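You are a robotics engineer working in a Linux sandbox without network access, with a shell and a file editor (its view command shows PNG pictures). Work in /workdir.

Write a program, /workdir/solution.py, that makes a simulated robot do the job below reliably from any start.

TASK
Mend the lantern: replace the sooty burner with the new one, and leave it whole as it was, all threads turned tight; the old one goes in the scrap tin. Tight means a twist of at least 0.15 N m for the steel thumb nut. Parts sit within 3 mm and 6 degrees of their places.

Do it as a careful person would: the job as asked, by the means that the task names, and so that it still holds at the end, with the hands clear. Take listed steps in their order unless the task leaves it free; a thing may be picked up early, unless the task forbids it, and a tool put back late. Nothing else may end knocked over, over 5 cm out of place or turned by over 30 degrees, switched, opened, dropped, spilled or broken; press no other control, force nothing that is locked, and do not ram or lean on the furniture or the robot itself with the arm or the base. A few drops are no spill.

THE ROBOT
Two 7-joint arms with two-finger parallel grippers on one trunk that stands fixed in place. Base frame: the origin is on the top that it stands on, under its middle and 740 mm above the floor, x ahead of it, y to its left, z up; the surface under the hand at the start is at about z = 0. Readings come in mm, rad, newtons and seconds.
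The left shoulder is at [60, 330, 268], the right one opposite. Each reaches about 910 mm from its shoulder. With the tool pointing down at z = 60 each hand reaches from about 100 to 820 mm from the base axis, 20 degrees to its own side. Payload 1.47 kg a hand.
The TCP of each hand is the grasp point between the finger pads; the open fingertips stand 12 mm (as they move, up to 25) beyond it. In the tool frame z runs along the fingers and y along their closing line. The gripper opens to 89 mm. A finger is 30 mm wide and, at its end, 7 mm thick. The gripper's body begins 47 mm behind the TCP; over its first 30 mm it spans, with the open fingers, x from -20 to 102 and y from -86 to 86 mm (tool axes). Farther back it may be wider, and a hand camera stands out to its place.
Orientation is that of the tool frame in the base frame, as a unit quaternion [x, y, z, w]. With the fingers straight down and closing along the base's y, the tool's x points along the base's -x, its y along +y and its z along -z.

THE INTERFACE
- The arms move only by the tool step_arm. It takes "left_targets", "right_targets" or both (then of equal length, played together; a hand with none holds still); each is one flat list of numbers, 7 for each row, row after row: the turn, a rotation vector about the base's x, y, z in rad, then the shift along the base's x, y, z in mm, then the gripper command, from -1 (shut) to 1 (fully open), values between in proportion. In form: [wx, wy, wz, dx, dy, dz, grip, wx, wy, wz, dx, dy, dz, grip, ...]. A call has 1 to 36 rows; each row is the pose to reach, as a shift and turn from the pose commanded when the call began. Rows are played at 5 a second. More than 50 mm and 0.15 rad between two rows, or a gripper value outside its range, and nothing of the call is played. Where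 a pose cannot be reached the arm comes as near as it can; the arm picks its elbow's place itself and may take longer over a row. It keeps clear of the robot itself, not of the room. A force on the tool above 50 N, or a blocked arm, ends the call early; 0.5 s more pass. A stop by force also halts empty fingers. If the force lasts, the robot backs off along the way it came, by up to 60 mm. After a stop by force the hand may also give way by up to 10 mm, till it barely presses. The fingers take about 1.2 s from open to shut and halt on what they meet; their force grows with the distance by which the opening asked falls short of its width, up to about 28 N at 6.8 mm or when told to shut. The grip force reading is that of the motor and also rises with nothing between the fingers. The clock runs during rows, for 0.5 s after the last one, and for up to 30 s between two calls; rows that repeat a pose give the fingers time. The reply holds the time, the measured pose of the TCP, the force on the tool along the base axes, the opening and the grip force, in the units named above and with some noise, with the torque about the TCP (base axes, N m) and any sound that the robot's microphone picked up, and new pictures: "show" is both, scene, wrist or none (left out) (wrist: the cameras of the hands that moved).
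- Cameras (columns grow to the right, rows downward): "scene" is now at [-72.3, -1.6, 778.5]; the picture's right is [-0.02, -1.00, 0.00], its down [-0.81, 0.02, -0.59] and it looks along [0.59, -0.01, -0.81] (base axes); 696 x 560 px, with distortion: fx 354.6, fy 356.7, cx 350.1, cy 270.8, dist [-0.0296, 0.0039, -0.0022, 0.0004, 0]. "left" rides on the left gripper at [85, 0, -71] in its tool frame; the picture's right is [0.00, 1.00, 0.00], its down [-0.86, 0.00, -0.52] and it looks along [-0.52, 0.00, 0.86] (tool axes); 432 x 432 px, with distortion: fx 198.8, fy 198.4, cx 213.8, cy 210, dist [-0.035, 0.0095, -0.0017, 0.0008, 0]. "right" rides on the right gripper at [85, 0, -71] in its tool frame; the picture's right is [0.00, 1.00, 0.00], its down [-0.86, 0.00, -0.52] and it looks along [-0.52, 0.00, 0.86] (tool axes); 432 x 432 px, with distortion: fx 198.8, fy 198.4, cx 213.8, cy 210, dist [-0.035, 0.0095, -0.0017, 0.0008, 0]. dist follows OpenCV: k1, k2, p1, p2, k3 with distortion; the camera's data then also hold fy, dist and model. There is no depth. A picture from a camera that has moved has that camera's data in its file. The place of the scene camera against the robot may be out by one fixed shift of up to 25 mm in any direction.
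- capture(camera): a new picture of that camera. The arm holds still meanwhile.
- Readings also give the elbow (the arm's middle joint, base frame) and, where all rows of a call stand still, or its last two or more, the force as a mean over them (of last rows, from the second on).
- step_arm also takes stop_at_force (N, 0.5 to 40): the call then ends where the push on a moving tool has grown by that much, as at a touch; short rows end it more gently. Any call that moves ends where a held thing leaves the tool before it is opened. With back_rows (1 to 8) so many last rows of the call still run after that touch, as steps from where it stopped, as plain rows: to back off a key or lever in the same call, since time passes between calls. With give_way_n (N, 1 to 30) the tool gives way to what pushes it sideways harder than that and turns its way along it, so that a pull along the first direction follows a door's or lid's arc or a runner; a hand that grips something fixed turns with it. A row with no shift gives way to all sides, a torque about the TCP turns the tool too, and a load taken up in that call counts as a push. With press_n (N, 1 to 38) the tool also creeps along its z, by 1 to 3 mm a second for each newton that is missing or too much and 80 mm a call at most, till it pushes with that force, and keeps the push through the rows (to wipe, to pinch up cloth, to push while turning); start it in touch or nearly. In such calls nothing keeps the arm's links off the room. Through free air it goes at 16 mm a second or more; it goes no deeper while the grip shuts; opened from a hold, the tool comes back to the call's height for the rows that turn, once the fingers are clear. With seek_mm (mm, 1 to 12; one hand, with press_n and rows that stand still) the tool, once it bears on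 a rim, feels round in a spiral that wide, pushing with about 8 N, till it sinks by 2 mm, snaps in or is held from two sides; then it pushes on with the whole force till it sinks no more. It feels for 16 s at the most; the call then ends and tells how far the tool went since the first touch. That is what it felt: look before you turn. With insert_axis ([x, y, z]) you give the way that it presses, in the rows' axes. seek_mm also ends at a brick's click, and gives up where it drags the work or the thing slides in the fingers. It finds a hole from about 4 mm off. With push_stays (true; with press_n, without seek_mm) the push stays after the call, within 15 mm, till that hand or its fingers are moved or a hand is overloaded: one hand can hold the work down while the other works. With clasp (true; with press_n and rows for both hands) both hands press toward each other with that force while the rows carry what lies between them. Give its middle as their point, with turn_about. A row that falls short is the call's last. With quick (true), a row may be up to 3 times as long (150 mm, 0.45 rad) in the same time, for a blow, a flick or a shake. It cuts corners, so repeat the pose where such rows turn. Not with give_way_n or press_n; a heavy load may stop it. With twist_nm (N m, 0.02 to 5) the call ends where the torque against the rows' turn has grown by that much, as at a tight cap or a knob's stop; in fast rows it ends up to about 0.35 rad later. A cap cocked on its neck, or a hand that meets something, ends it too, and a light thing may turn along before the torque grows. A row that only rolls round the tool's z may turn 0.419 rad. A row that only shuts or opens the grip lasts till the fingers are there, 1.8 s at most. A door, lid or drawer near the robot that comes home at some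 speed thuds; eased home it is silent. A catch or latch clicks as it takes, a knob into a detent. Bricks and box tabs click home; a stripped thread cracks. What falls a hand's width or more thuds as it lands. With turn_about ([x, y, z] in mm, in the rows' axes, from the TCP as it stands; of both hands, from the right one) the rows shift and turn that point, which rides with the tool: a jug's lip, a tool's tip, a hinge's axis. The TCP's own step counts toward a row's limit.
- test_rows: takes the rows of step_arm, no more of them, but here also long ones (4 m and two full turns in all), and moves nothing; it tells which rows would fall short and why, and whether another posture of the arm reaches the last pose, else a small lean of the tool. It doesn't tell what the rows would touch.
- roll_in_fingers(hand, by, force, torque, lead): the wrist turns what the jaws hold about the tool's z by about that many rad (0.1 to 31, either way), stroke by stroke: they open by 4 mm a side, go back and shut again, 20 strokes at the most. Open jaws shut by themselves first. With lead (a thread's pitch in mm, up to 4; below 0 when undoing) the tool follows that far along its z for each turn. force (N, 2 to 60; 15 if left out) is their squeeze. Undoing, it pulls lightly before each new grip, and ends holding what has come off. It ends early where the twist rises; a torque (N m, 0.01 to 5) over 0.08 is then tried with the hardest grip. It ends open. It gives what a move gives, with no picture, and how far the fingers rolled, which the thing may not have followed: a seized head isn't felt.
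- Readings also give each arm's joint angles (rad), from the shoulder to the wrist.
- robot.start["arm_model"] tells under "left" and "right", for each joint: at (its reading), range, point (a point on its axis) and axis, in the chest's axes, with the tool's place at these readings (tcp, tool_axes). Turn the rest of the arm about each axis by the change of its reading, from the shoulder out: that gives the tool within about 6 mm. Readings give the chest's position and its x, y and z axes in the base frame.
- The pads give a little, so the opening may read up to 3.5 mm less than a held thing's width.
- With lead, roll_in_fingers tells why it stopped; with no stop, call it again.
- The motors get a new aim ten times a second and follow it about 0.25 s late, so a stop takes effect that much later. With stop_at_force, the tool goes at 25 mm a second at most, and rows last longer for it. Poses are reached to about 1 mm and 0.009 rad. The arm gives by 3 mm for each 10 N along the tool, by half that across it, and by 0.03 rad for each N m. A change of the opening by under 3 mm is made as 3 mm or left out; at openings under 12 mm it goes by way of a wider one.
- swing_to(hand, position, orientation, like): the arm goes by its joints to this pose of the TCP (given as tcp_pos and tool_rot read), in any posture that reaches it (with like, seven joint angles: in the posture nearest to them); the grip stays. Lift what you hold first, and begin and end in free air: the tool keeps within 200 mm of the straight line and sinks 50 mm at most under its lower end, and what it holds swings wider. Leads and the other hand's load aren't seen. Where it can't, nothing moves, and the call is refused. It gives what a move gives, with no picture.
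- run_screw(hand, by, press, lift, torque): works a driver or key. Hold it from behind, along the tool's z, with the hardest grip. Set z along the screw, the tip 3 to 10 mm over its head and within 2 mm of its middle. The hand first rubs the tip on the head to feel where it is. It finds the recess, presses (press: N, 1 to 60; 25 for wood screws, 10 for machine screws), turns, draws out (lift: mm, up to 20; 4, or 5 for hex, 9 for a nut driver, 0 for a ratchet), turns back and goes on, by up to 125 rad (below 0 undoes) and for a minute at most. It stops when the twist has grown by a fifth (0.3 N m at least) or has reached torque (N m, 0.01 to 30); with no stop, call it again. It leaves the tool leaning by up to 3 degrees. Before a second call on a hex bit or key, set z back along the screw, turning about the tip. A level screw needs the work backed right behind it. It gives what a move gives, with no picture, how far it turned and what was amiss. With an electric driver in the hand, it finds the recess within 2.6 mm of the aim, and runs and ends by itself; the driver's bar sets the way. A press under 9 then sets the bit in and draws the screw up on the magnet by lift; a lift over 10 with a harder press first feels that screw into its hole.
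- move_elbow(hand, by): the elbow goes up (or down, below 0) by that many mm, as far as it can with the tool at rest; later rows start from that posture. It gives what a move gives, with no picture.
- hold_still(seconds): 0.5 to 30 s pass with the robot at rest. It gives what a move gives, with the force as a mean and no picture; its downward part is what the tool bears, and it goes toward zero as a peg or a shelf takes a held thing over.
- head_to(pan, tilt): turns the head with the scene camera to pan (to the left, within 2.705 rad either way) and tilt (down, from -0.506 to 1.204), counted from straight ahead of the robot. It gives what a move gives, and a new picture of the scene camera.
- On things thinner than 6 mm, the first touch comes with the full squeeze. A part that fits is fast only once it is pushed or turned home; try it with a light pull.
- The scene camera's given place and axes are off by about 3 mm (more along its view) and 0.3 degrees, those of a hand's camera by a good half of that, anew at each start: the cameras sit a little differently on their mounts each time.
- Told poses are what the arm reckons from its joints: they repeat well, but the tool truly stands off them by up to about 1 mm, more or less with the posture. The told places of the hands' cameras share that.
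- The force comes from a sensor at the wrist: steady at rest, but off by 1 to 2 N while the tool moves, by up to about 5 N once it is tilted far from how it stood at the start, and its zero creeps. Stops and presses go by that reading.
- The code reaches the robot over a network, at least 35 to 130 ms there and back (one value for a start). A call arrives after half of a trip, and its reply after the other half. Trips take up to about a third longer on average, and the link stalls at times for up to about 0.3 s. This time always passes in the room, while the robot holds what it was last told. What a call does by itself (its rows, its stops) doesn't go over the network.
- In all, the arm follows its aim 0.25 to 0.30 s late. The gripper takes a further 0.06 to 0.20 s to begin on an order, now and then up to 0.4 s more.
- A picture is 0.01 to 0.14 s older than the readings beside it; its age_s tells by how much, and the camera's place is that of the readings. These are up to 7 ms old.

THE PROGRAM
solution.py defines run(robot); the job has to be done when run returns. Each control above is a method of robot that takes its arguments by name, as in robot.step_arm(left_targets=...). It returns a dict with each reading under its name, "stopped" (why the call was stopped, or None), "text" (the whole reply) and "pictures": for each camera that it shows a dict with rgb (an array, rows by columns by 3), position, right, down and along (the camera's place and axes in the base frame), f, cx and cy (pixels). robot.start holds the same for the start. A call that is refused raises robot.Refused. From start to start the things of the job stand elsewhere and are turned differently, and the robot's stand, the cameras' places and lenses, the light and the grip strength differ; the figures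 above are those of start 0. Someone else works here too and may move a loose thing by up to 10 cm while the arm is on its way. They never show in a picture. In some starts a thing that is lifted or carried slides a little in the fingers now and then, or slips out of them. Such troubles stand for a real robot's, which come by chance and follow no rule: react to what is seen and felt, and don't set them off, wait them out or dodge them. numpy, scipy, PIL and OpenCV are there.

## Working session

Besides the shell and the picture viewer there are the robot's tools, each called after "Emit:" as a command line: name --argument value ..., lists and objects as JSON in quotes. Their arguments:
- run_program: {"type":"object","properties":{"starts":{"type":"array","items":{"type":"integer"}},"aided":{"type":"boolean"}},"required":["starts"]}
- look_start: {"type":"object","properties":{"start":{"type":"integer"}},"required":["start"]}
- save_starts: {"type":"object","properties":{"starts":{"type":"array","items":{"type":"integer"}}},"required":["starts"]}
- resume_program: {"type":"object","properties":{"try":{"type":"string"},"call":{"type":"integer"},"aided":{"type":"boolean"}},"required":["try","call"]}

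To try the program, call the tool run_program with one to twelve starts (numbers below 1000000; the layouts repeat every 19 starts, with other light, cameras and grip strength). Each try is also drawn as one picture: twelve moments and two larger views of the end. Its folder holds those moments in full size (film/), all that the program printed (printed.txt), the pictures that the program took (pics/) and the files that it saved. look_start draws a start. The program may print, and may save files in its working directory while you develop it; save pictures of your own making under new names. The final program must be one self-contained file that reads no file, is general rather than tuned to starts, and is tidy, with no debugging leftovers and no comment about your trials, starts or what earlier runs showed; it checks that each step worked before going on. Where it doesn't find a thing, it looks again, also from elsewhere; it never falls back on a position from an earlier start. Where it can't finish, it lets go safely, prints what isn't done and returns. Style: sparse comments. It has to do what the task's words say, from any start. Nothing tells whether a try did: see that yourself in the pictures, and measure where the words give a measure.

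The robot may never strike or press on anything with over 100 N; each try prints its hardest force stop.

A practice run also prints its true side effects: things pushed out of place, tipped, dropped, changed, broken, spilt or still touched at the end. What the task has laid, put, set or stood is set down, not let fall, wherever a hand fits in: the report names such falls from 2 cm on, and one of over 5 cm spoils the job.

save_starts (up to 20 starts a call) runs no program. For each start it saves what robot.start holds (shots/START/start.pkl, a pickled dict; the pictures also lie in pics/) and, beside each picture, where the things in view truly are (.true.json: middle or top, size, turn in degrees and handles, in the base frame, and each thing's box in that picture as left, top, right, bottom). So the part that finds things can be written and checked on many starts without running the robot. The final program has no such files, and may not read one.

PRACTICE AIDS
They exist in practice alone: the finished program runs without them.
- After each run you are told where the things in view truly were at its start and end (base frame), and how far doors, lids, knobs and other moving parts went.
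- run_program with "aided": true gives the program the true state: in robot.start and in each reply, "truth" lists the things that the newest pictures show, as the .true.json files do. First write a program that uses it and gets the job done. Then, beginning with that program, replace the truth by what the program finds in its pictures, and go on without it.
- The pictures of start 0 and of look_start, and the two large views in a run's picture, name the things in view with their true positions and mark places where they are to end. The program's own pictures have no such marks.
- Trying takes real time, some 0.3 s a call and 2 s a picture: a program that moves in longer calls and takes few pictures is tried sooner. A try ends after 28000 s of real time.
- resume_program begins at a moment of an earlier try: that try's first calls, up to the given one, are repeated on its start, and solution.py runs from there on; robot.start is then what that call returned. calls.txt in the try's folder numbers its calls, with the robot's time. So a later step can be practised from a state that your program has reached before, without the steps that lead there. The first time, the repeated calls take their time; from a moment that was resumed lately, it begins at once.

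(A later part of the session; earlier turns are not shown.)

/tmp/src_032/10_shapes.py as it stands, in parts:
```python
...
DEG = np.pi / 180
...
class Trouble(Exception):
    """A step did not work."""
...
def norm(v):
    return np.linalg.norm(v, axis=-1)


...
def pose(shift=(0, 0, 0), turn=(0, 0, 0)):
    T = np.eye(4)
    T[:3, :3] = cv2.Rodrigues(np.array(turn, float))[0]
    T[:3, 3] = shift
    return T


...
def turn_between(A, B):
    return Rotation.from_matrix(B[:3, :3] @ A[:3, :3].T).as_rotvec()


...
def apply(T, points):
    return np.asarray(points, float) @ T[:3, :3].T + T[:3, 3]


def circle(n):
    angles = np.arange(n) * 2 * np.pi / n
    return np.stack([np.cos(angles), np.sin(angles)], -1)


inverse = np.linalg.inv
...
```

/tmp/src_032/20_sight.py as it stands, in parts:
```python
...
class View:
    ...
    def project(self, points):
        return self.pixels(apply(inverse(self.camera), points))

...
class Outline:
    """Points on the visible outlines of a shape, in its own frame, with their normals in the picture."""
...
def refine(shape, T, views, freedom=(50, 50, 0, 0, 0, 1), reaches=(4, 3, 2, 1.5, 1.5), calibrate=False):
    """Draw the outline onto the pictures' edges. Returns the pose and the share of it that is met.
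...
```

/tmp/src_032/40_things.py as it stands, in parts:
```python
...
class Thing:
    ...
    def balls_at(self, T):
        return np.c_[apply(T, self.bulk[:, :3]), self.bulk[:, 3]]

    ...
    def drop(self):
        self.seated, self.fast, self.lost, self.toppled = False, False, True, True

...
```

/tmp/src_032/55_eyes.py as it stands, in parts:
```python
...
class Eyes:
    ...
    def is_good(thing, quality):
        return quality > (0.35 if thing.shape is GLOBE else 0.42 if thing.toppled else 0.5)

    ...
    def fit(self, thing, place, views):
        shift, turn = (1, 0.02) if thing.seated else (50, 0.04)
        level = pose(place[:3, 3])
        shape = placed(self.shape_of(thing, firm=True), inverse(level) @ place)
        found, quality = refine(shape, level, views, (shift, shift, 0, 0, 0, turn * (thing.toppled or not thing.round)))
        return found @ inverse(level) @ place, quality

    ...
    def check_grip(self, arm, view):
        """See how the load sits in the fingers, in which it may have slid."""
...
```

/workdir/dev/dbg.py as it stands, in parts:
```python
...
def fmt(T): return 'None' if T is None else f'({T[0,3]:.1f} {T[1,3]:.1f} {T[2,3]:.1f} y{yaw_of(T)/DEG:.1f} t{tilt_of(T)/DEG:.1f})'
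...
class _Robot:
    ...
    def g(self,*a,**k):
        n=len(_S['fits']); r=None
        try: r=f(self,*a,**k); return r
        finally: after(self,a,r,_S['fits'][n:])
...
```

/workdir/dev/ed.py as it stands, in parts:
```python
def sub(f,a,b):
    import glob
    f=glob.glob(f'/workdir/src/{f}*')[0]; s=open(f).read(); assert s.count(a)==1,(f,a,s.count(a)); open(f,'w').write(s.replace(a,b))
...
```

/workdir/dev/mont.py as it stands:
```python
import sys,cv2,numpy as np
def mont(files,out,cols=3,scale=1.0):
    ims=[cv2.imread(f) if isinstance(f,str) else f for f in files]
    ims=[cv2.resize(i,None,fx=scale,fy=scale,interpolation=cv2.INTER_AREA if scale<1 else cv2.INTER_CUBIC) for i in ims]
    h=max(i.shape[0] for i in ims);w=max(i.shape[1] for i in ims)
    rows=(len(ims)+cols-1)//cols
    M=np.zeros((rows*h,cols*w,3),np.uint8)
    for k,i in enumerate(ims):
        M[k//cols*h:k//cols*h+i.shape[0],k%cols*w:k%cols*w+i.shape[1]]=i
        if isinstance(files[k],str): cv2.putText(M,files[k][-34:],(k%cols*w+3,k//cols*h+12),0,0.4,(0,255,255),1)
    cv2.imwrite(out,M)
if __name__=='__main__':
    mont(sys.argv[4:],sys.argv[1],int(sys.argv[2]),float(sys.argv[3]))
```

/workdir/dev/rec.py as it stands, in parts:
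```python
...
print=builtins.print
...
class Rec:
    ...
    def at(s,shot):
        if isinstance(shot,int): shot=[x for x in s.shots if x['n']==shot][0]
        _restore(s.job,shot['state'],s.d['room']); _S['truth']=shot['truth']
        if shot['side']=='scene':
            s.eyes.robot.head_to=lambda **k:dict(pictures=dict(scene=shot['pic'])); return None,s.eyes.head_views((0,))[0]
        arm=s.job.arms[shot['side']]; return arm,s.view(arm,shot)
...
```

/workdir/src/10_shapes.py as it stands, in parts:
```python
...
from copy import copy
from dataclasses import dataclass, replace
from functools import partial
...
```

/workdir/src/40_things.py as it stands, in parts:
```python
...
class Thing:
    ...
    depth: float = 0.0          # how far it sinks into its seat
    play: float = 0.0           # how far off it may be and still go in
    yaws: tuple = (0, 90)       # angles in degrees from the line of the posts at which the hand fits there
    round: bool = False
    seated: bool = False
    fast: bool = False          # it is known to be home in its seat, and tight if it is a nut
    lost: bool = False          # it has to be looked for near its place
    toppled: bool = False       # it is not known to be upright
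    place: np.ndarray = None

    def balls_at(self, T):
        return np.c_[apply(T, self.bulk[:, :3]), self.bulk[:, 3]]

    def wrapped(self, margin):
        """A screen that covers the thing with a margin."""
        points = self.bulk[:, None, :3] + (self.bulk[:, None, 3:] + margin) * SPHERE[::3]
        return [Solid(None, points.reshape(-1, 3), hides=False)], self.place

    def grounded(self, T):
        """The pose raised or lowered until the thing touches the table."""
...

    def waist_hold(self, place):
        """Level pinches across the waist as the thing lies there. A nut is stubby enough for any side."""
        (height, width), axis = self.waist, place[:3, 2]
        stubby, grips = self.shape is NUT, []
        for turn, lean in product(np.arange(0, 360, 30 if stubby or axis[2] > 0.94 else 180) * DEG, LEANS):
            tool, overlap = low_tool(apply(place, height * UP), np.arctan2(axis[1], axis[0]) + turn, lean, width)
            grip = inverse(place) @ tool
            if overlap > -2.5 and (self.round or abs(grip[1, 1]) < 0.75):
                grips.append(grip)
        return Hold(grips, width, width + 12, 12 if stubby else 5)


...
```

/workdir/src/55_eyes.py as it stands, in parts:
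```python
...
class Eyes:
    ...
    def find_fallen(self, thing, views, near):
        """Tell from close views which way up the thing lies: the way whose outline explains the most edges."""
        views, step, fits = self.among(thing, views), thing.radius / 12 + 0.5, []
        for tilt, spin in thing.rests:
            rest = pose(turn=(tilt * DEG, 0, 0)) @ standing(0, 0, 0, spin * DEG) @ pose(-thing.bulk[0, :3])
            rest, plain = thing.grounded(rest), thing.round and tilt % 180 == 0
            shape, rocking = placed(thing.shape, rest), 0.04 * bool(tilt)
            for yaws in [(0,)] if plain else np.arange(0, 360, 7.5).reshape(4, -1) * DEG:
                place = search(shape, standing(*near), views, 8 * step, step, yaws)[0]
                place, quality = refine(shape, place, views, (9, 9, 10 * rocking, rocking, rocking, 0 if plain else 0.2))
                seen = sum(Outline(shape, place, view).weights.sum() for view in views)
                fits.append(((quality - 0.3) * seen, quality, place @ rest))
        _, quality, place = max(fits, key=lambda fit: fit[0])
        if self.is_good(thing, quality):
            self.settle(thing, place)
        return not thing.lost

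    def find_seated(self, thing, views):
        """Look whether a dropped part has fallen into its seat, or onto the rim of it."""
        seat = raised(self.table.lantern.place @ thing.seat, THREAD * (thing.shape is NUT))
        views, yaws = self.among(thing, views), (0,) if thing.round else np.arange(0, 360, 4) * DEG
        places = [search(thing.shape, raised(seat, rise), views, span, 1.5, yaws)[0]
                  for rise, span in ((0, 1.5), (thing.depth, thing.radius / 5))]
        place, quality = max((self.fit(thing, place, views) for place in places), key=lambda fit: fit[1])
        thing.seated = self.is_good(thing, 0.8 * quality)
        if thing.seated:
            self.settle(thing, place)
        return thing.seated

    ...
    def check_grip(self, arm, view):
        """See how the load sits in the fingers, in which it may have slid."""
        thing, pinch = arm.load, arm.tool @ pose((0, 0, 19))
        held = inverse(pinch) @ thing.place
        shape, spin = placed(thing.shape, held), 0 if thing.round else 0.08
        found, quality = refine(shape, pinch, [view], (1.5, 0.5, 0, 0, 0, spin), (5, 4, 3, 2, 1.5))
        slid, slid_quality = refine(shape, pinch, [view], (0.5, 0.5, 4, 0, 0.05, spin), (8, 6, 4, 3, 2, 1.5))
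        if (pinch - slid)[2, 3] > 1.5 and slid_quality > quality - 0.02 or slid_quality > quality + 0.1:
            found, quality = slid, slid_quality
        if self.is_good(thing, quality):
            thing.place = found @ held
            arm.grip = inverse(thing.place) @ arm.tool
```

```bash
cd /workdir; cat src/70_handling.py; cat dev/dbg.py dev/mk.py dev/ed.py
```

```text
# ---------------------------------------------------------------- handling

LEAD = 0.25                 # a nut's travel in one stroke
NUT_OPENING = 28.5
TIGHT, TIGHT_ENOUGH = 0.21, 0.175
MISSES = np.array(list(product(np.arange(-4, 4.1, 0.25), repeat=2)))


class Handler:
    def __init__(self, robot, table):
        self.arms = {side: Arm(robot, side) for side in HANDS}
        self.table = table
        self.eyes, self.planner = Eyes(robot, self.arms, table), Planner(self.arms, table)
        self.close_in = None        # while a hand is among the things: its arm, its opening and the poses of its way

    # -- getting about

    def travel(self, arm, goal):
        route = self.planner.route(arm.side, goal)
        for via in route or ():
            self.planner.trail.append((arm, arm.joints))
            count = int(np.ceil((abs(via - arm.joints) / (0.9, 1, 1, 1.2, 2, 2, 9)).max()))
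            stages = np.linspace(arm.joints, via, count + 1)
            for before, joints in zip(stages, stages[1:]):
                failure = arm.swing(joints)
                if failure and failure != "refused":
                    self.planner.bumps[arm.side] = np.vstack([self.planner.bumps[arm.side], arm.joints])
                    arm.swing(before)
                if failure:
                    return False
        return route is not None

    def park(self, arm, busy):
        return any(abs(joints - arm.joints).max() < 0.1 or self.travel(arm, joints)
                   for joints in self.planner.rests(arm.side, busy)[:3])

    def untangle(self, arm, busy):
        """Park the arm. For as long as the other one bars its way, both go back the way that they came."""
        trail = self.planner.trail[-10:]
        while not self.park(arm, busy) and trail:
            mover, joints = trail.pop()
            if self.planner.clearance(mover.side, joints, mover.ends, [mover.load], swing=True, alone=False)[0] > 0:
                self.travel(mover, joints)

    def clear_the_view(self):
        points = [(500, 0, 0), *[thing.place[:3, 3] for thing in self.table.things]]
        sight_lines = balls(*[(point, (-70, 0, 780), 40) for point in points]) - (0, 0, 0, 130)
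        for arm in self.arms.values():
            self.park(arm, sight_lines)

    def go(self, way, end=0, later=()):
        """Bring the hand to one end of its way, with the other arm clear of it."""
        arm, other = self.arms[way.side], self.arms[OTHER[way.side]]
        at_work = body(way.side, way.joints).reshape(-1, 4)
        ahead = body(way.side, [*np.linspace(arm.joints, way.joints[end], 6), *way.joints, *later]).reshape(-1, 4)
        for attempt in range(4):
            if attempt == 2:
                self.untangle(other, at_work)
            elif attempt:
                self.park(other, np.vstack([at_work, self.planner.swept(way.side, way.joints[end])]))
            elif apart(other.balls[sum(BALL_LINK < 2):], ahead).min() < 60:
                self.park(other, ahead)
            if apart(other.balls, at_work).min() > 5 and self.travel(arm, way.joints[end]):
                arm.glide(way.poses[end])
                return arm
        self.planner.dead_ends.append((way.side, way.poses[end]))
        raise Trouble(f"there is no free way for the {way.side} arm")

    def back_off(self):
        """Leave the things by the way that the hand came, with its load if it has one."""
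        if self.close_in:
            (arm, opening, poses), self.close_in = self.close_in, None
            if not arm.load:
                arm.set_opening(opening)
            first, *others = poses[2:] if arm.load else poses[:1]
            rise = max((first - arm.aim)[2, 3], 0)
            clear = raised(arm.aim, rise) if arm.load else backed(arm.aim, -rise / arm.aim[2, 2])
            if gap(clear, arm.aim) > 25:
                arm.glide(between(arm.aim, clear, 20 / gap(clear, arm.aim)), 4 if arm.load else 7)
            for goal in (clear, *[T for T in others if T[2, 3] > clear[2, 3] - 2]):
                arm.glide(goal, 15, rest=1)

    # -- looking

    def look(self, arm, thing):
        view = self.eyes.hand_view(arm)
        if arm.load:
            self.eyes.check_grip(arm, view)
        if thing and thing.seated:
            self.eyes.confirm(self.table.lantern, [view])
        if thing:
            self.eyes.confirm(thing, [view])
        return view

    def views_of(self, point, height, sides=HANDS):
        """Yield (arm, view) of a point from one side after another."""
        yaws = []
        for way in self.planner.viewpoints(point, height):
            yaw = yaw_of(way.poses[0])
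            if way.side in sides and all(abs(wrap(yaw - used)) > 1.4 for used in yaws):
                yaws.append(yaw)
                try:
                    arm = self.go(way)
                except Trouble:
                    continue
                if not arm.load:
                    arm.set_opening(WIDE)
                yield arm, self.eyes.hand_view(arm)

    def views_around(self, point, height, count=3, sides=HANDS):
        return [view for _, view in islice(self.views_of(point, height, sides), count)]

    def likely_points(self, thing):
        last = thing.place[:2, 3]
        yield last
        self.clear_the_view()
        yield from self.eyes.patches(thing, self.eyes.head_views(), (150, 0), 1000)
        yield from (point for point in last + 280 * circle(6) if on_grid(self.table.room.margin, point) > 0)

    def is_back_in_seat(self, part):
        lantern = self.table.lantern
        *aside, above = (part.place - lantern.place @ part.seat)[:3, 3]
        if norm(aside) > 60 or above < -5:
            return False
        views = self.views_around((lantern.place @ part.seat)[:2, 3], 262)
        self.eyes.confirm(lantern, views)
        return self.eyes.find_seated(part, views)

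    def locate(self, thing):
        if thing.toppled and self.is_back_in_seat(thing):
            return
        tried = []
        for point in self.likely_points(thing):
            views = []
            for _, view in islice(self.views_of(point, 290), 3):
                views.append(view)
                if self.eyes.find(thing, views, point):
                    return
            for patch in self.eyes.patches(thing, views, point, 450)[:2] if views and thing.rests else ():
                if all(norm(patch - other) > 30 for other in tried):
                    tried.append(patch)
                    close = self.views_around(patch, thing.bulk[:, 2:].sum(1).max() + 45, 4)
                    if self.eyes.find_fallen(thing, close or views, patch):
                        return
        raise Trouble(f"the {thing.name} is not to be found")

    def calibrate(self, arm):
        views = self.views_around(self.table.lantern.place[:2, 3], 262, 3, [arm.side])
        if views:
            self.eyes.confirm(self.table.lantern, views)
            self.eyes.calibrate_hand(views)
        arm.calibrated = True

    # -- taking and putting

    def reach(self, thing, way, later=()):
        """Bring the open fingers round the thing, as it is seen on arriving. Returns the arm and its way's poses."""
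        expected = thing.place
        arm = self.go(way, 0, later)
        arm.set_opening(way.hold.opening)
        self.look(arm, thing)
        if self.table.home is None:
            self.table.home = self.table.lantern.place
        poses = thing.place @ inverse(expected) @ way.poses
        self.close_in = arm, way.hold.opening, poses
        arm.glide(poses[0])
        arm.ease(backed(poses[0], -gap(poses[0], poses[1])))
        return arm, poses

    @staticmethod
    def pinch(arm, thing, hold):
        arm.set_opening(SHUT)
        if abs(arm.width - hold.width) > hold.doubt:
            if thing.rests and not thing.fast:
                thing.drop()
            thing.lost = not thing.seated
            raise Trouble(f"the fingers did not close on the {thing.name}")

    def take(self, thing, way, later):
        arm, _ = self.reach(thing, way, later)
        if thing.seated and thing.shape is NUT:
            # A nut that has merely fallen onto its thread locks when it is turned back.
            if not thing.fast:
                self.screw_on(arm, thing)
            self.unscrew(arm, thing)
        self.lift(arm, thing, way.hold)

    def lift(self, arm, thing, hold):
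        self.pinch(arm, thing, hold)
        arm.load, arm.hold, arm.grip = thing, hold, inverse(thing.place) @ arm.tool
        thing.seated = thing.fast = False
        arm.ease(raised(arm.aim, max(thing.depth + 4, 8)), 2)
        self.back_off()

    def put(self, way, goal, holder):
        """Set the load down on the table, or into the holder: the lantern or the tin."""
        expected = holder.place if holder else np.eye(4)
        arm = self.go(way, -1)
        thing = arm.load
        self.look(arm, holder)
        shift = holder.place @ inverse(expected) if holder else np.eye(4)
        goal, poses = shift @ goal, shift @ way.poses
        self.close_in = arm, way.hold.opening, poses
        for above in poses[:1:-1]:
            if above[2, 3] - poses[1][2, 3] > LIFT + 5:
                arm.glide(above @ inverse(poses[1]) @ goal @ arm.grip, 15)
        if holder is self.table.lantern:
            goal = raised(goal, THREAD * (thing.shape is NUT))
            self.insert(arm, inverse(holder.place) @ goal)
        else:
            self.lower(arm, goal)
        thing.place = standing(*thing.place[:2, 3], goal[2, 3], yaw_of(thing.place))
        arm.load, thing.seated = None, holder is self.table.lantern
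        if thing.seated and thing.shape is NUT:
            self.screw_on(arm, thing)
        thing.fast, thing.lost = thing.seated, thing.toppled
        self.back_off()
        if thing.lost:
            self.locate(thing)
        else:
            self.look(arm, thing)

    def lower(self, arm, goal):
        if not arm.glide(raised(goal @ arm.grip, 8), 5, stop_at_force=4) and gap(arm.load.place, goal) > 14:
            self.planner.taken.append(goal[:2, 3])
            raise Trouble(f"the {arm.load.name} met something")
        if arm.glide(raised(goal @ arm.grip, -8), 1.5, stop_at_force=2):
            raise Trouble(f"the {arm.load.name} found nothing to stand on")

    def sweep(self, thing):
        way = not thing.seated and self.planner.sweep(thing)
        if not way:
            raise Trouble(f"neither hand can get at the {thing.name}")
        arm, poses = self.reach(thing, way)
        thing.drop()
        thing.place = poses[3] @ inverse(poses[1]) @ thing.place
        arm.ease(poses[3])
        self.back_off()
        self.locate(thing)

    def let_go(self, arm):
        """Lower the load onto whatever is under it."""
        thing, above = arm.load, arm.aim
        arm.glide(raised(above, -above[2, 3]), 5, stop_at_force=2)
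        arm.load = None
        thing.drop()
        arm.set_opening(arm.hold.opening)
        arm.glide(raised(above, 20), 7)

    def insert(self, arm, seat):
        """Lower the load into its seat. Where it meets the rim, lift it and try the next likeliest point."""
        thing, lantern = arm.load, self.table.lantern
        chance = (1 + (norm(MISSES) / 1.4) ** 2) ** -2
        fits = 1 / (1 + (cdist(MISSES, MISSES) / thing.play) ** 4)
        arm.ease(raised(lantern.place @ seat @ arm.grip, thing.depth + 5))
        for _ in range(20):
            self.look(arm, lantern)
            goal = lantern.place @ seat
            tool = pose((*MISSES[np.argmax(fits @ chance)], 0)) @ goal @ arm.grip
            arm.glide(raised(tool, thing.depth + 3.5), 2)
            if arm.glide(raised(tool, -5), thing.play, stop_at_force=2 if thing.shape is NUT else 3):
                break
            *miss, height = (thing.place - goal)[:3, 3]
            if height < 2.6:
                return
            chance *= 1 - 0.97 / (1 + (norm(MISSES - miss) / thing.play) ** 6)
            arm.glide(raised(arm.aim, max(thing.depth - height, 0) + 3.5), 2, rest=1)
        raise Trouble(f"the {thing.name} does not go into its seat")

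    def haul(self, goal):
        """Carry the whole lantern by its cap, just clear of the table."""
        lantern, way = self.table.lantern, self.planner.haul(goal)
        if not way:
            raise Trouble("there is no free way for the lantern")
        arm, poses = self.reach(lantern, way)
        self.pinch(arm, lantern, way.hold)
        grip = inverse(lantern.place) @ arm.tool
        try:
            arm.glide(poses[2], 3)
            for tool in poses[3:-2]:
                arm.glide(tool, 12, 0.06)
        finally:
            self.table.set_lantern(standing(*(arm.tool @ inverse(grip))[:2, 3], 0, yaw_of(arm.tool @ inverse(grip))))
            lantern.lost = True
            if arm.width > way.hold.width - 5:
                arm.glide(raised(lantern.place @ grip, 12), 5)
                arm.glide(raised(lantern.place @ grip, -3), 1.5, stop_at_force=6)
        self.back_off()
        self.look(arm, lantern)

    # -- the thumb nuts

    def stroke_ends(self, arm):
        """The tool's poses at the ends of the quarter turn that the hood leaves room for, the clockwise one last."""
        middle = spun(arm.aim, -wrap(2 * (yaw_of(arm.aim) - yaw_of(self.table.lantern.place))) / 2)
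        return [downward(*middle[:2, 3], 0, yaw_of(middle) + half) for half in (STROKE / 2, -STROKE / 2)]

    def regrip(self, arm, nut, tool):
        rows = [(T, NUT_OPENING) for T in (arm.aim, *arm.line(tool, turn=0.4))]
        arm.play([*rows, (tool, SHUT)])
        self.pinch(arm, nut, nut.hold)

    def unscrew(self, arm, nut):
        """Turn the nut until a light pull lifts it off its stud."""
        end, start = self.stroke_ends(arm)
        for stroke in range(40):
            height = nut.place[2, 3] + 30
            self.regrip(arm, nut, raised(start, height))
            if not arm.glide(raised(end, height + 0.75), turn=0.4 if stroke else 0.06, twist_nm=0.1) and not stroke:
                self.wrench(arm, nut, raised(start, height), 1)
            nut.fast, rise = False, min(nut.place[2, 3] - nut.seat[2, 3] + LEAD, THREAD)
            nut.place = raised(nut.place, nut.seat[2, 3] + rise - nut.place[2, 3])
            if stroke == 19:
                # Seen as it will be seen when it goes back on, the nut shows where to aim for the stud.
                self.look(arm, nut)
                nut.seat[:2, 3] = (inverse(self.table.lantern.place) @ nut.place)[:2, 3]
            if rise == THREAD and arm.glide(raised(arm.aim, 7), 1, stop_at_force=2):
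                nut.place = standing(*(arm.tool[:3, 3] - 30.3 * UP), yaw_of(nut.place))
                return
        raise Trouble(f"the {nut.name} does not come off")

    def screw_on(self, arm, nut):
        start, end = self.stroke_ends(arm)
        for stroke in range(40):
            height = nut.place[2, 3] + 30
            rise = nut.place[2, 3] - nut.seat[2, 3]
            self.regrip(arm, nut, raised(start, height))
            free = arm.glide(raised(end, height - 0.75), turn=0.4 if rise > 0.6 else 0.06, twist_nm=0.08)
            nut.place = raised(nut.place, -min(LEAD, rise))
            if not free and self.wrench(arm, nut, raised(start, height), -1) > TIGHT_ENOUGH:
                nut.fast = rise < 2
                break
        if not nut.fast:
            self.unscrew(arm, nut)
            self.lift(arm, nut, nut.hold)
            raise Trouble(f"the {nut.name} did not come tight on the hood")
        nut.place = raised(nut.place, nut.seat[2, 3] - nut.place[2, 3])

    def fasten(self, nut):
        """Screw on a nut that is on its stud already."""
        ways = self.planner.picks(nut)
        if not ways:
            raise Trouble(f"neither hand can get at the {nut.name}")
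        arm, _ = self.reach(nut, min(ways, key=lambda way: way.cost + self.planner.effort(way)))
        self.screw_on(arm, nut)
        self.back_off()

    def wrench(self, arm, nut, start, sense):
        """Turn the nut hard by its flats, pressing the lantern down so that it stays.

        Returns the twist that was reached at least twice.
        """
        widths = {}
        for angle in (30 * DEG, 15 * DEG, 0):
            self.regrip(arm, nut, spun(start, sense * angle))
            widths[angle] = arm.width
        arm.set_opening(NUT_OPENING)
        unloaded, twists, press = arm.rest(), [0.0], 0.0
        self.regrip(arm, nut, raised(spun(start, sense * min(widths, key=widths.get)), 0.5))
        arm.glide(raised(arm.aim, -1))
        for step in range(8):
            sink = min(0.6 * (int(press < 4) - int(press > 7)), arm.aim[2, 3] - start[2, 3] + 3.2)
            arm.glide(raised(spun(arm.aim, sense * 3 * DEG), -sink))
            press, twist = arm.strain - unloaded
            twists.append(-sense * twist)
            if sorted(twists)[-2] > TIGHT if sense < 0 else step > 2 and max(twists[-2:]) < 0.06:
                break
        return sorted(twists)[-2]


# ======================= DEV ONLY =======================
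import builtins, pickle, time, traceback, os
_log=open('log.txt','w'); _S={'n':0,'t':0,'truth':None,'shots':[],'job':None,'fits':[]}
def log(*a): builtins.print(*a,file=_log,flush=True)
def print(*a): builtins.print(f"[{_S['n']}]",*a); log('PRINT',*a)
def fmt(T): return 'None' if T is None else f'({T[0,3]:.1f} {T[1,3]:.1f} {T[2,3]:.1f} y{yaw_of(T)/DEG:.1f} t{tilt_of(T)/DEG:.1f})'
_KEY={'lantern':'base','scrap tin':'lan scrap'}
def _true(thing,place=None):
    place=thing.place if place is None else place
    c=[t for t in _S['truth'] or [] if _KEY.get(thing.name,thing.name.replace('first ','').replace('second ','')) in t['name']]
    if not c: return ''
    t=min(c,key=lambda t:norm(np.array(t.get('centre') or t['top'])[:2]-place[:2,3])); y=t['yaw']*DEG; p=np.array(t.get('centre') or t['top'])
    if 'burner' in t['name']: p[:2]+=6*np.array([-np.sin(y),np.cos(y)])
    z=t.get('foot_top_z',[0])[0]
    return f"err({place[0,3]-p[0]:.1f} {place[1,3]-p[1]:.1f} {place[2,3]-z:.1f} y{0 if thing.round else wrap(yaw_of(place)-y)/DEG:.0f}) truetilt {t.get('tilt')}"
class _Robot:
    def __init__(s,r): s.r=r; s.start=r.start; s.Refused=r.Refused
    def __getattr__(s,name):
        def f(**kw):
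            _S['n']+=1
            h=kw.get('hand') or ('left' if 'left_targets' in kw else 'right' if 'right_targets' in kw else _S.get('h')); _S['h']=h
            a={k:(len(v)//7 if k.endswith('targets') else np.round(v,2).tolist() if not isinstance(v,str) else v) for k,v in kw.items() if k not in('orientation','hand')}
            try: r=getattr(s.r,name)(**kw)
            except s.Refused as e: log(_S['n'],name,a,'REFUSED',e); raise
            if r.get('pictures'): _S['truth']=r.get('truth'); _S['pic']=r['pictures']
            if name in('capture','head_to'):
                log(_S['n'],name,a)
                if name=='head_to': _S['shots'].append(dict(n=_S['n'],pic=r['pictures']['scene'],truth=r.get('truth'),state=_state(),side='scene'))
                return r
            R=Rotation.from_quat(r[h+'_tool_rot']).as_matrix(); _S['t']=r['t']
            log(_S['n'],r['t'],name[:5],h[0],' '.join(f'{k[-7:]}={v}' for k,v in a.items()),'->',r[h+'_tcp_pos'],f"y{np.degrees(np.arctan2(R[1,0],R[0,0])):.1f}",'F',r[h+'_contact_force'],'T',r[h+'_torque'][2],'w',r[h+'_gripper_width'],r[h+'_joint angles'] if name=='swing_to' else '',(r['stopped'] or '')[:90])
            for ln in r['text'].split('\n'):
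                if ln and not ln.startswith(('left_','right_','chest','head pan','t:','stopped')) and 'joints allow' not in ln and 'so far' not in ln: log('   >>',ln[:300])
            return r
        return f
def _state():
    j=_S['job']
    if not hasattr(j,'arms'): return None
    T=j.table; th=[T.lantern,T.tin,*T.parts]
    return pickle.dumps(dict(things={t.name:{k:v for k,v in vars(t).items() if k in('place','seated','lost','fast','toppled','seat')} for t in th},
        arms={h:dict({k:v for k,v in vars(a).items() if k not in('robot','load','mount','reply','hold')},mount=vars(a.mount),load=a.load and a.load.name,reply={k:v for k,v in a.reply.items() if k not in('pictures','truth')}) for h,a in j.arms.items()},
        worker=j.planner.worker,home=j.table.home,head_shift=j.eyes.head_shift))
def _restore(j,blob,room=None):
    d=pickle.loads(blob); T=j.table; th={t.name:t for t in [T.lantern,T.tin,*T.parts]}
    for n,v in d['things'].items(): vars(th[n]).update(v)
    for h,v in d['arms'].items():
        a=j.arms[h]; vars(a.mount).update(v.pop('mount')); v['load']=th.get(v['load']); vars(a).update(v)
    j.planner.worker,j.table.home,j.eyes.head_shift=d['worker'],d['home'],d['head_shift']
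    if room: T.room=Room.__new__(Room); vars(T.room).update(room)
_refine=refine
def refine(*a,**k):
    T,q=_refine(*a,**k); _S['fits'].append((T,q,a[1])); return T,q
def _spy(cls,name,after):
    f=getattr(cls,name)
    def g(self,*a,**k):
        n=len(_S['fits']); r=None
        try: r=f(self,*a,**k); return r
        finally: after(self,a,r,_S['fits'][n:])
    setattr(cls,name,g)
def _q(fits): return ' '.join(f'q{q:.2f}{np.round((inverse(S)@T)[:3,3],1).tolist()}' for T,q,S in fits)
_spy(Eyes,'hand_view',lambda s,a,r,f:len(a)==1 and _S['shots'].append(dict(n=_S['n'],pic=_S['pic'][a[0].side],truth=_S['truth'],state=_state(),side=a[0].side)))
_spy(Eyes,'confirm',lambda s,a,r,f:log('  CONFIRM',a[0].name,'seated'*a[0].seated,fmt(a[0].place),_q(f),_true(a[0])))
_spy(Eyes,'find',lambda s,a,r,f:log('  FIND',a[0].name,r,fmt(a[0].place),_q(f),_true(a[0])))
_spy(Eyes,'find_fallen',lambda s,a,r,f:log('  FALLEN',a[0].name,r,fmt(a[0].place),len(a[1]),[round(float(x[1]),2) for x in f],_true(a[0])))
_spy(Eyes,'find_seated',lambda s,a,r,f:log('  INSEAT',a[0].name,r,fmt(a[0].place),_q(f),_true(a[0])))
_spy(Planner,'rescue',lambda s,a,r,f:log('  RESCUE',a[0].name,fmt(a[0].place),r and (r[0].side,fmt(r[0].poses[1]),fmt(r[1].poses[1]),fmt(r[2]),np.round(r[1].joints[1],2).tolist())))
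_spy(Eyes,'check_grip',lambda s,a,r,f:log('  GRIP',a[0].load.name,fmt(a[0].load.place),_q(f),_true(a[0].load)))
_spy(Eyes,'calibrate_hand',lambda s,a,r,f:log('  CAL',len(a[0]),np.round(a[0][0].mount.error[:3],2),np.round(a[0][0].mount.error[3:]/DEG,2),_q(f),_true(s.table.lantern)))
_spy(Eyes,'calibrate_head',lambda s,a,r,f:log('  HEAD',np.round(s.head_shift)))
_spy(Handler,'wrench',lambda s,a,r,f:log('  WRENCH',a[1].name,a[3],r))
def _mark(self,name,step,f=Job.attempt):
    log('STEP',name,'call',_S['n'],'t',_S['t'],'cpu',round(time.process_time()))
    _S.setdefault('states',{})[_S['n']]=(name,_state())
    return f(self,name,step)
Job.attempt=_mark
def run(robot):
    job=_S['job']=Job.__new__(Job)
    try:
        r=_Robot(robot)
        if RESUME:
            d=pickle.loads(RESUME); r.start=dict(robot.start,pictures={h:dict(d['pics'][h],rgb=np.zeros((432,432,3),np.uint8)) for h in HANDS})
            job.__init__(r); _restore(job,d['state'],d['room']); _S['n']=d['n']; steps=job.steps(); job.steps=lambda:steps[[n for n,_ in steps].index(d['name']):]
        else: job.__init__(r)
        globals().get('probe',Job.work)(job)
    except Exception: print(traceback.format_exc())
    finally:
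        log('END t',_S['t'],'cpu',round(time.process_time()))
        pickle.dump(dict(shots=_S['shots'],states=_S.get('states'),room=job.table.room and vars(job.table.room),start=r.start),open('rec.pkl','wb'))
# python dev/mk.py [final] | [run call] [probe.py]
import sys,glob,pickle,zlib,base64
a=sys.argv[1:]; s=''.join(open(f).read() for f in sorted(glob.glob('/workdir/src/*.py')))
if a[:1]!=['final']:
    extra=open(a.pop()).read() if a and a[-1].endswith('.py') else ''
    s+=open('/workdir/dev/dbg.py').read()
    if a:
        r=pickle.load(open(f'/workdir/runs/{a[0]}/rec.pkl','rb')); name,st=r['states'][int(a[1])]
        d=dict(name=name,state=st,room=r['room'],n=int(a[1]),pics={h:{k:v for k,v in r['start']['pictures'][h].items() if k!='rgb'} for h in('left','right')})
        s+=f"import zlib,base64\nRESUME=zlib.decompress(base64.b64decode({base64.b64encode(zlib.compress(pickle.dumps(d)))!r}))\n"
    else: s+="RESUME=None\n"
    s+=extra
open('/workdir/solution.py','w').write(s); compile(s,'s','exec'); print(len(s))
def sub(f,a,b):
    import glob
    f=glob.glob(f'/workdir/src/{f}*')[0]; s=open(f).read(); assert s.count(a)==1,(f,a,s.count(a)); open(f,'w').write(s.replace(a,b))
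def span(f,a,b,new):
    import glob
    f=glob.glob(f'/workdir/src/{f}*')[0]; s=open(f).read(); i=s.index(a); j=s.index(b,i) if b else len(s); open(f,'w').write(s[:i]+new+s[j:])
```

```bash
cd /workdir; cat dev/rec.py dev/x1.py; cat dev/L.sh; ls runs | tail -15; ls dev
```

```text
# offline replay of recorded shots
import glob,sys,pickle,time,os,types
sys.path.insert(0,'/workdir/dev'); os.chdir('/tmp')
exec(compile(''.join(open(f).read() for f in sorted(glob.glob('/workdir/src/*.py')))+open('/workdir/dev/dbg.py').read().split("_refine=refine")[0],'ALL','exec'))
print=builtins.print
from mont import mont
np.set_printoptions(suppress=True,precision=2,linewidth=170)
src=open('/workdir/dev/lib.py').read(); exec(src[src.index('def overlay'):src.index('def fmt')])
class Rec:
    def __init__(s,run):
        s.name=run; s.d=pickle.load(open(f'/workdir/runs/{run}/rec.pkl','rb')); s.shots=s.d['shots']
        s.job=Job(types.SimpleNamespace(start=s.d['start'])); s.T=s.job.table; s.eyes=s.job.eyes
    def at(s,shot):
        if isinstance(shot,int): shot=[x for x in s.shots if x['n']==shot][0]
        _restore(s.job,shot['state'],s.d['room']); _S['truth']=shot['truth']
        if shot['side']=='scene':
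            s.eyes.robot.head_to=lambda **k:dict(pictures=dict(scene=shot['pic'])); return None,s.eyes.head_views((0,))[0]
        arm=s.job.arms[shot['side']]; return arm,s.view(arm,shot)
    def view(s,arm,shot): return s.eyes.hand_view(arm,dict(pictures={arm.side:shot['pic']}))
def true(thing,truth=None,near=None):
    near=thing.place if near is None else near
    c=[t for t in truth or _S['truth'] or [] if _KEY.get(thing.name,thing.name.replace('first ','').replace('second ','')) in t['name']]
    if not c: return None
    t=min(c,key=lambda t:norm(np.array(t.get('centre') or t['top'])-near[:3,3])); y=t['yaw']*DEG; p=np.array(t.get('centre') or t['top'])
    if 'burner' in t['name']: p[:2]+=6*np.array([-np.sin(y),np.cos(y)])
    return standing(*p[:2],t.get('foot_top_z',[0])[0],y)
from rec import *
R=Rec('032_start230'); ims=[]
for n in (383,386,389,392,396,406,414,422):
    arm,v=R.at(n); g=R.T.globe
    im=cv2.resize(v.rgb[...,::-1].astype(np.uint8),(480,480)); o=Outline(g.shape,g.place,v)
    for p in v.project(apply(g.place,o.points))[::3]*480/432: cv2.circle(im,tuple(p.round().astype(int)),1,(0,0,255),-1)
    cv2.putText(im,str(n),(3,15),0,.5,(0,255,255)); ims.append(im)
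    print(n,[t for t in _S['truth'] if 'globe' in t['name']] if '_S' in globals() else [t for x in R.shots if x['n']==n for t in x['truth'] if 'globe' in t['name']])
cv2.imwrite('/workdir/dev/a.png',np.vstack([np.hstack(ims[:4]),np.hstack(ims[4:])]))
#!/bin/bash
# L.sh run from to [pattern to drop]
awk -v a=$2 -v b=$3 '$1==a{f=1} $1==b{exit} f' /workdir/runs/$1/log.txt | grep -v "${4:-^ZZZ}" | sed 's/osition=[^>]*>//; s/ \[[^]]*,[^]]*,[^]]*,[^]]*,[^]]*,[^]]*,[^]]*\] *$//; s/step_ //; s/targets=/n/' | cut -c1-${W:-170}
031_start16
031_start17
031_start18
032_start230
032_start243
032_start244
032_start248
032_start250
032_start251
032_start253
032_start254
032_start256
032_start258
032_start259
032_start264
L.sh
a.png
b.png
ba.py
ba2.py
base.py
cal.pkl
dbg.py
e1.py
e10.py
e11.py
e12.py
e13.py
e14.py
e15.py
e16.py
e17.py
e18.py
e19.py
e2.py
e20.py
e21.py
e22.py
e24.py
e3.py
e4.py
e5.py
e6.py
e7.py
e8.py
e9.py
ed.py
fake.py
falls.py
k0.py
k1.py
lib.py
mk.py
mont.py
p0.py
p1.py
p2.py
p3.py
q0.py
q1.py
r1.py
r2.py
r3.py
r4.py
r5.py
r6.py
r7.py
rec.py
s1.py
s2.py
s3.py
s4.py
s5.py
t0.py
t1.py
t2.py
t3.py
t4.py
u1.py
u2.py
u3.py
u4.py
u5.py
v1.py
v2.py
v3.py
v4.py
v5.py
v6.py
v7.py
v8.py
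vis.py
w1.py
w2.py
w3.py
w4.py
w5.py
w6.py
w7.py
w8.py
w9.py
x1.py
x2.py
x3.py
```

```bash
cd /workdir; cat > dev/e25.py <<'EOF'
from ed import *
# things
sub('10','from dataclasses import dataclass, replace','from dataclasses import dataclass, field, replace')
sub('40','''    place: np.ndarray = None

''','''    place: np.ndarray = None
    missed: list = field(default_factory=list)      # points at which it seemed to be, but was not to be had

''')
sub('40','''    def waist_hold(''','''    def miss(self):
        if self.rests and not self.fast:
            self.missed.append(self.balls_at(self.place)[0, :3])
            self.drop()
        self.lost = not self.seated

    def misses_at(self, T):
        return sum(norm(self.balls_at(T)[0, :3] - point) < 30 for point in self.missed)

    def waist_hold(''')
# eyes
sub('55','''        _, quality, place = max(fits, key=lambda fit: fit[0])
        if self.is_good(thing, quality):''','''        _, quality, place = max(fits, key=lambda fit: fit[0])
        if self.is_good(thing, quality - 0.08 * thing.misses_at(place)):''')
sub('55','self.is_good(thing, 0.8 * quality)','self.is_good(thing, quality + 0.05 - 0.2 * thing.misses_at(place))')
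sub('55','''in which it may have slid."""''','''in which it may have slid or swung round."""''')
sub('55','''            found, quality = slid, slid_quality
        if self.is_good(thing, quality):
            thing.place = found @ held
            arm.grip = inverse(thing.place) @ arm.tool
''','''            found, quality = slid, slid_quality
        for angle in np.arange(-70, 71, 7) * DEG if thing.toppled and quality < 0.35 else ():
            swung = refine(shape, pinch @ pose(turn=(0, angle, 0)), [view], (4, 0.5, 4, 0, 0.1, spin), (8, 8, 6, 4, 2, 1.5))
            found, quality = swung if swung[1] > quality else (found, quality)
        if self.is_good(thing, quality):
            thing.place = found @ held
            arm.grip = inverse(thing.place) @ arm.tool
            if norm(turn_between(pinch, found)) > 20 * DEG:
                raise Trouble(f"the {thing.name} has swung round in the fingers")
''')
EOF
cd dev; python e25.py; cat > x4.py <<'EOF'
from rec import *
R=Rec('032_start230'); ims=[]
for n in (392,396,406,414,422):
    arm,v=R.at(n); g=R.T.globe
    if not arm.load: print(n,'no load'); continue
    t=time.time(); b=g.place
    try: R.eyes.check_grip(arm,v)
    except Trouble as e: print(e)
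    print(n,g.toppled,fmt(b),fmt(g.place),refine(g.shape,g.place,[v],[0]*6)[1],time.time()-t,[(t.get('centre'),t.get('tilt')) for x in R.shots if x['n']==n for t in x['truth'] if 'globe' in t['name']])
    im=cv2.resize(v.rgb[...,::-1].astype(np.uint8),(480,480)); o=Outline(g.shape,g.place,v)
    for p in v.project(apply(g.place,o.points))[::3]*480/432: cv2.circle(im,tuple(p.round().astype(int)),1,(0,0,255),-1)
    cv2.putText(im,str(n),(3,15),0,.5,(0,255,255)); ims.append(im)
cv2.imwrite('/workdir/dev/a.png',np.hstack(ims[:3]))
EOF
python x4.py
```

```text
392 no load
396 no load
the globe has swung round in the fingers
406 True (555.4 -84.8 38.2 y44.9 t5.4) (622.9 -152.1 80.1 y45.0 t66.5) 0.36292911962351315 0.3334348201751709 [([579.0, -109.0, 95.0], 62)]
414 True (519.6 -49.9 35.9 y45.2 t0.2) (519.6 -49.9 35.9 y45.2 t0.2) 0.16493881135207505 0.33554863929748535 [([539.0, -70.0, 95.0], 67)]
422 True (519.7 -49.7 36.3 y45.2 t0.2) (519.7 -49.7 36.3 y45.2 t0.2) 0.16583338603257541 0.34578394889831543 [([539.0, -70.0, 95.0], 67)]
```

```bash
cd /workdir; diff -r /tmp/src_032 src | head -70
```

```text
diff -r /tmp/src_032/10_shapes.py src/10_shapes.py
6c6
< from dataclasses import dataclass, replace
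---
> from dataclasses import dataclass, field, replace
diff -r /tmp/src_032/40_things.py src/40_things.py
41a42
>     missed: list = field(default_factory=list)      # points at which it seemed to be, but was not to be had
56a58,66
> 
>     def miss(self):
>         if self.rests and not self.fast:
>             self.missed.append(self.balls_at(self.place)[0, :3])
>             self.drop()
>         self.lost = not self.seated
> 
>     def misses_at(self, T):
>         return sum(norm(self.balls_at(T)[0, :3] - point) < 30 for point in self.missed)
diff -r /tmp/src_032/55_eyes.py src/55_eyes.py
146c146
<         if self.is_good(thing, quality):
---
>         if self.is_good(thing, quality - 0.08 * thing.misses_at(place)):
157c157
<         thing.seated = self.is_good(thing, 0.8 * quality)
---
>         thing.seated = self.is_good(thing, quality + 0.05 - 0.2 * thing.misses_at(place))
173c173
<         """See how the load sits in the fingers, in which it may have slid."""
---
>         """See how the load sits in the fingers, in which it may have slid or swung round."""
180a181,183
>         for angle in np.arange(-70, 71, 7) * DEG if thing.toppled and quality < 0.35 else ():
>             swung = refine(shape, pinch @ pose(turn=(0, angle, 0)), [view], (4, 0.5, 4, 0, 0.1, spin), (8, 8, 6, 4, 2, 1.5))
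>             found, quality = swung if swung[1] > quality else (found, quality)
183a187,188
>             if norm(turn_between(pinch, found)) > 20 * DEG:
>                 raise Trouble(f"the {thing.name} has swung round in the fingers")
```

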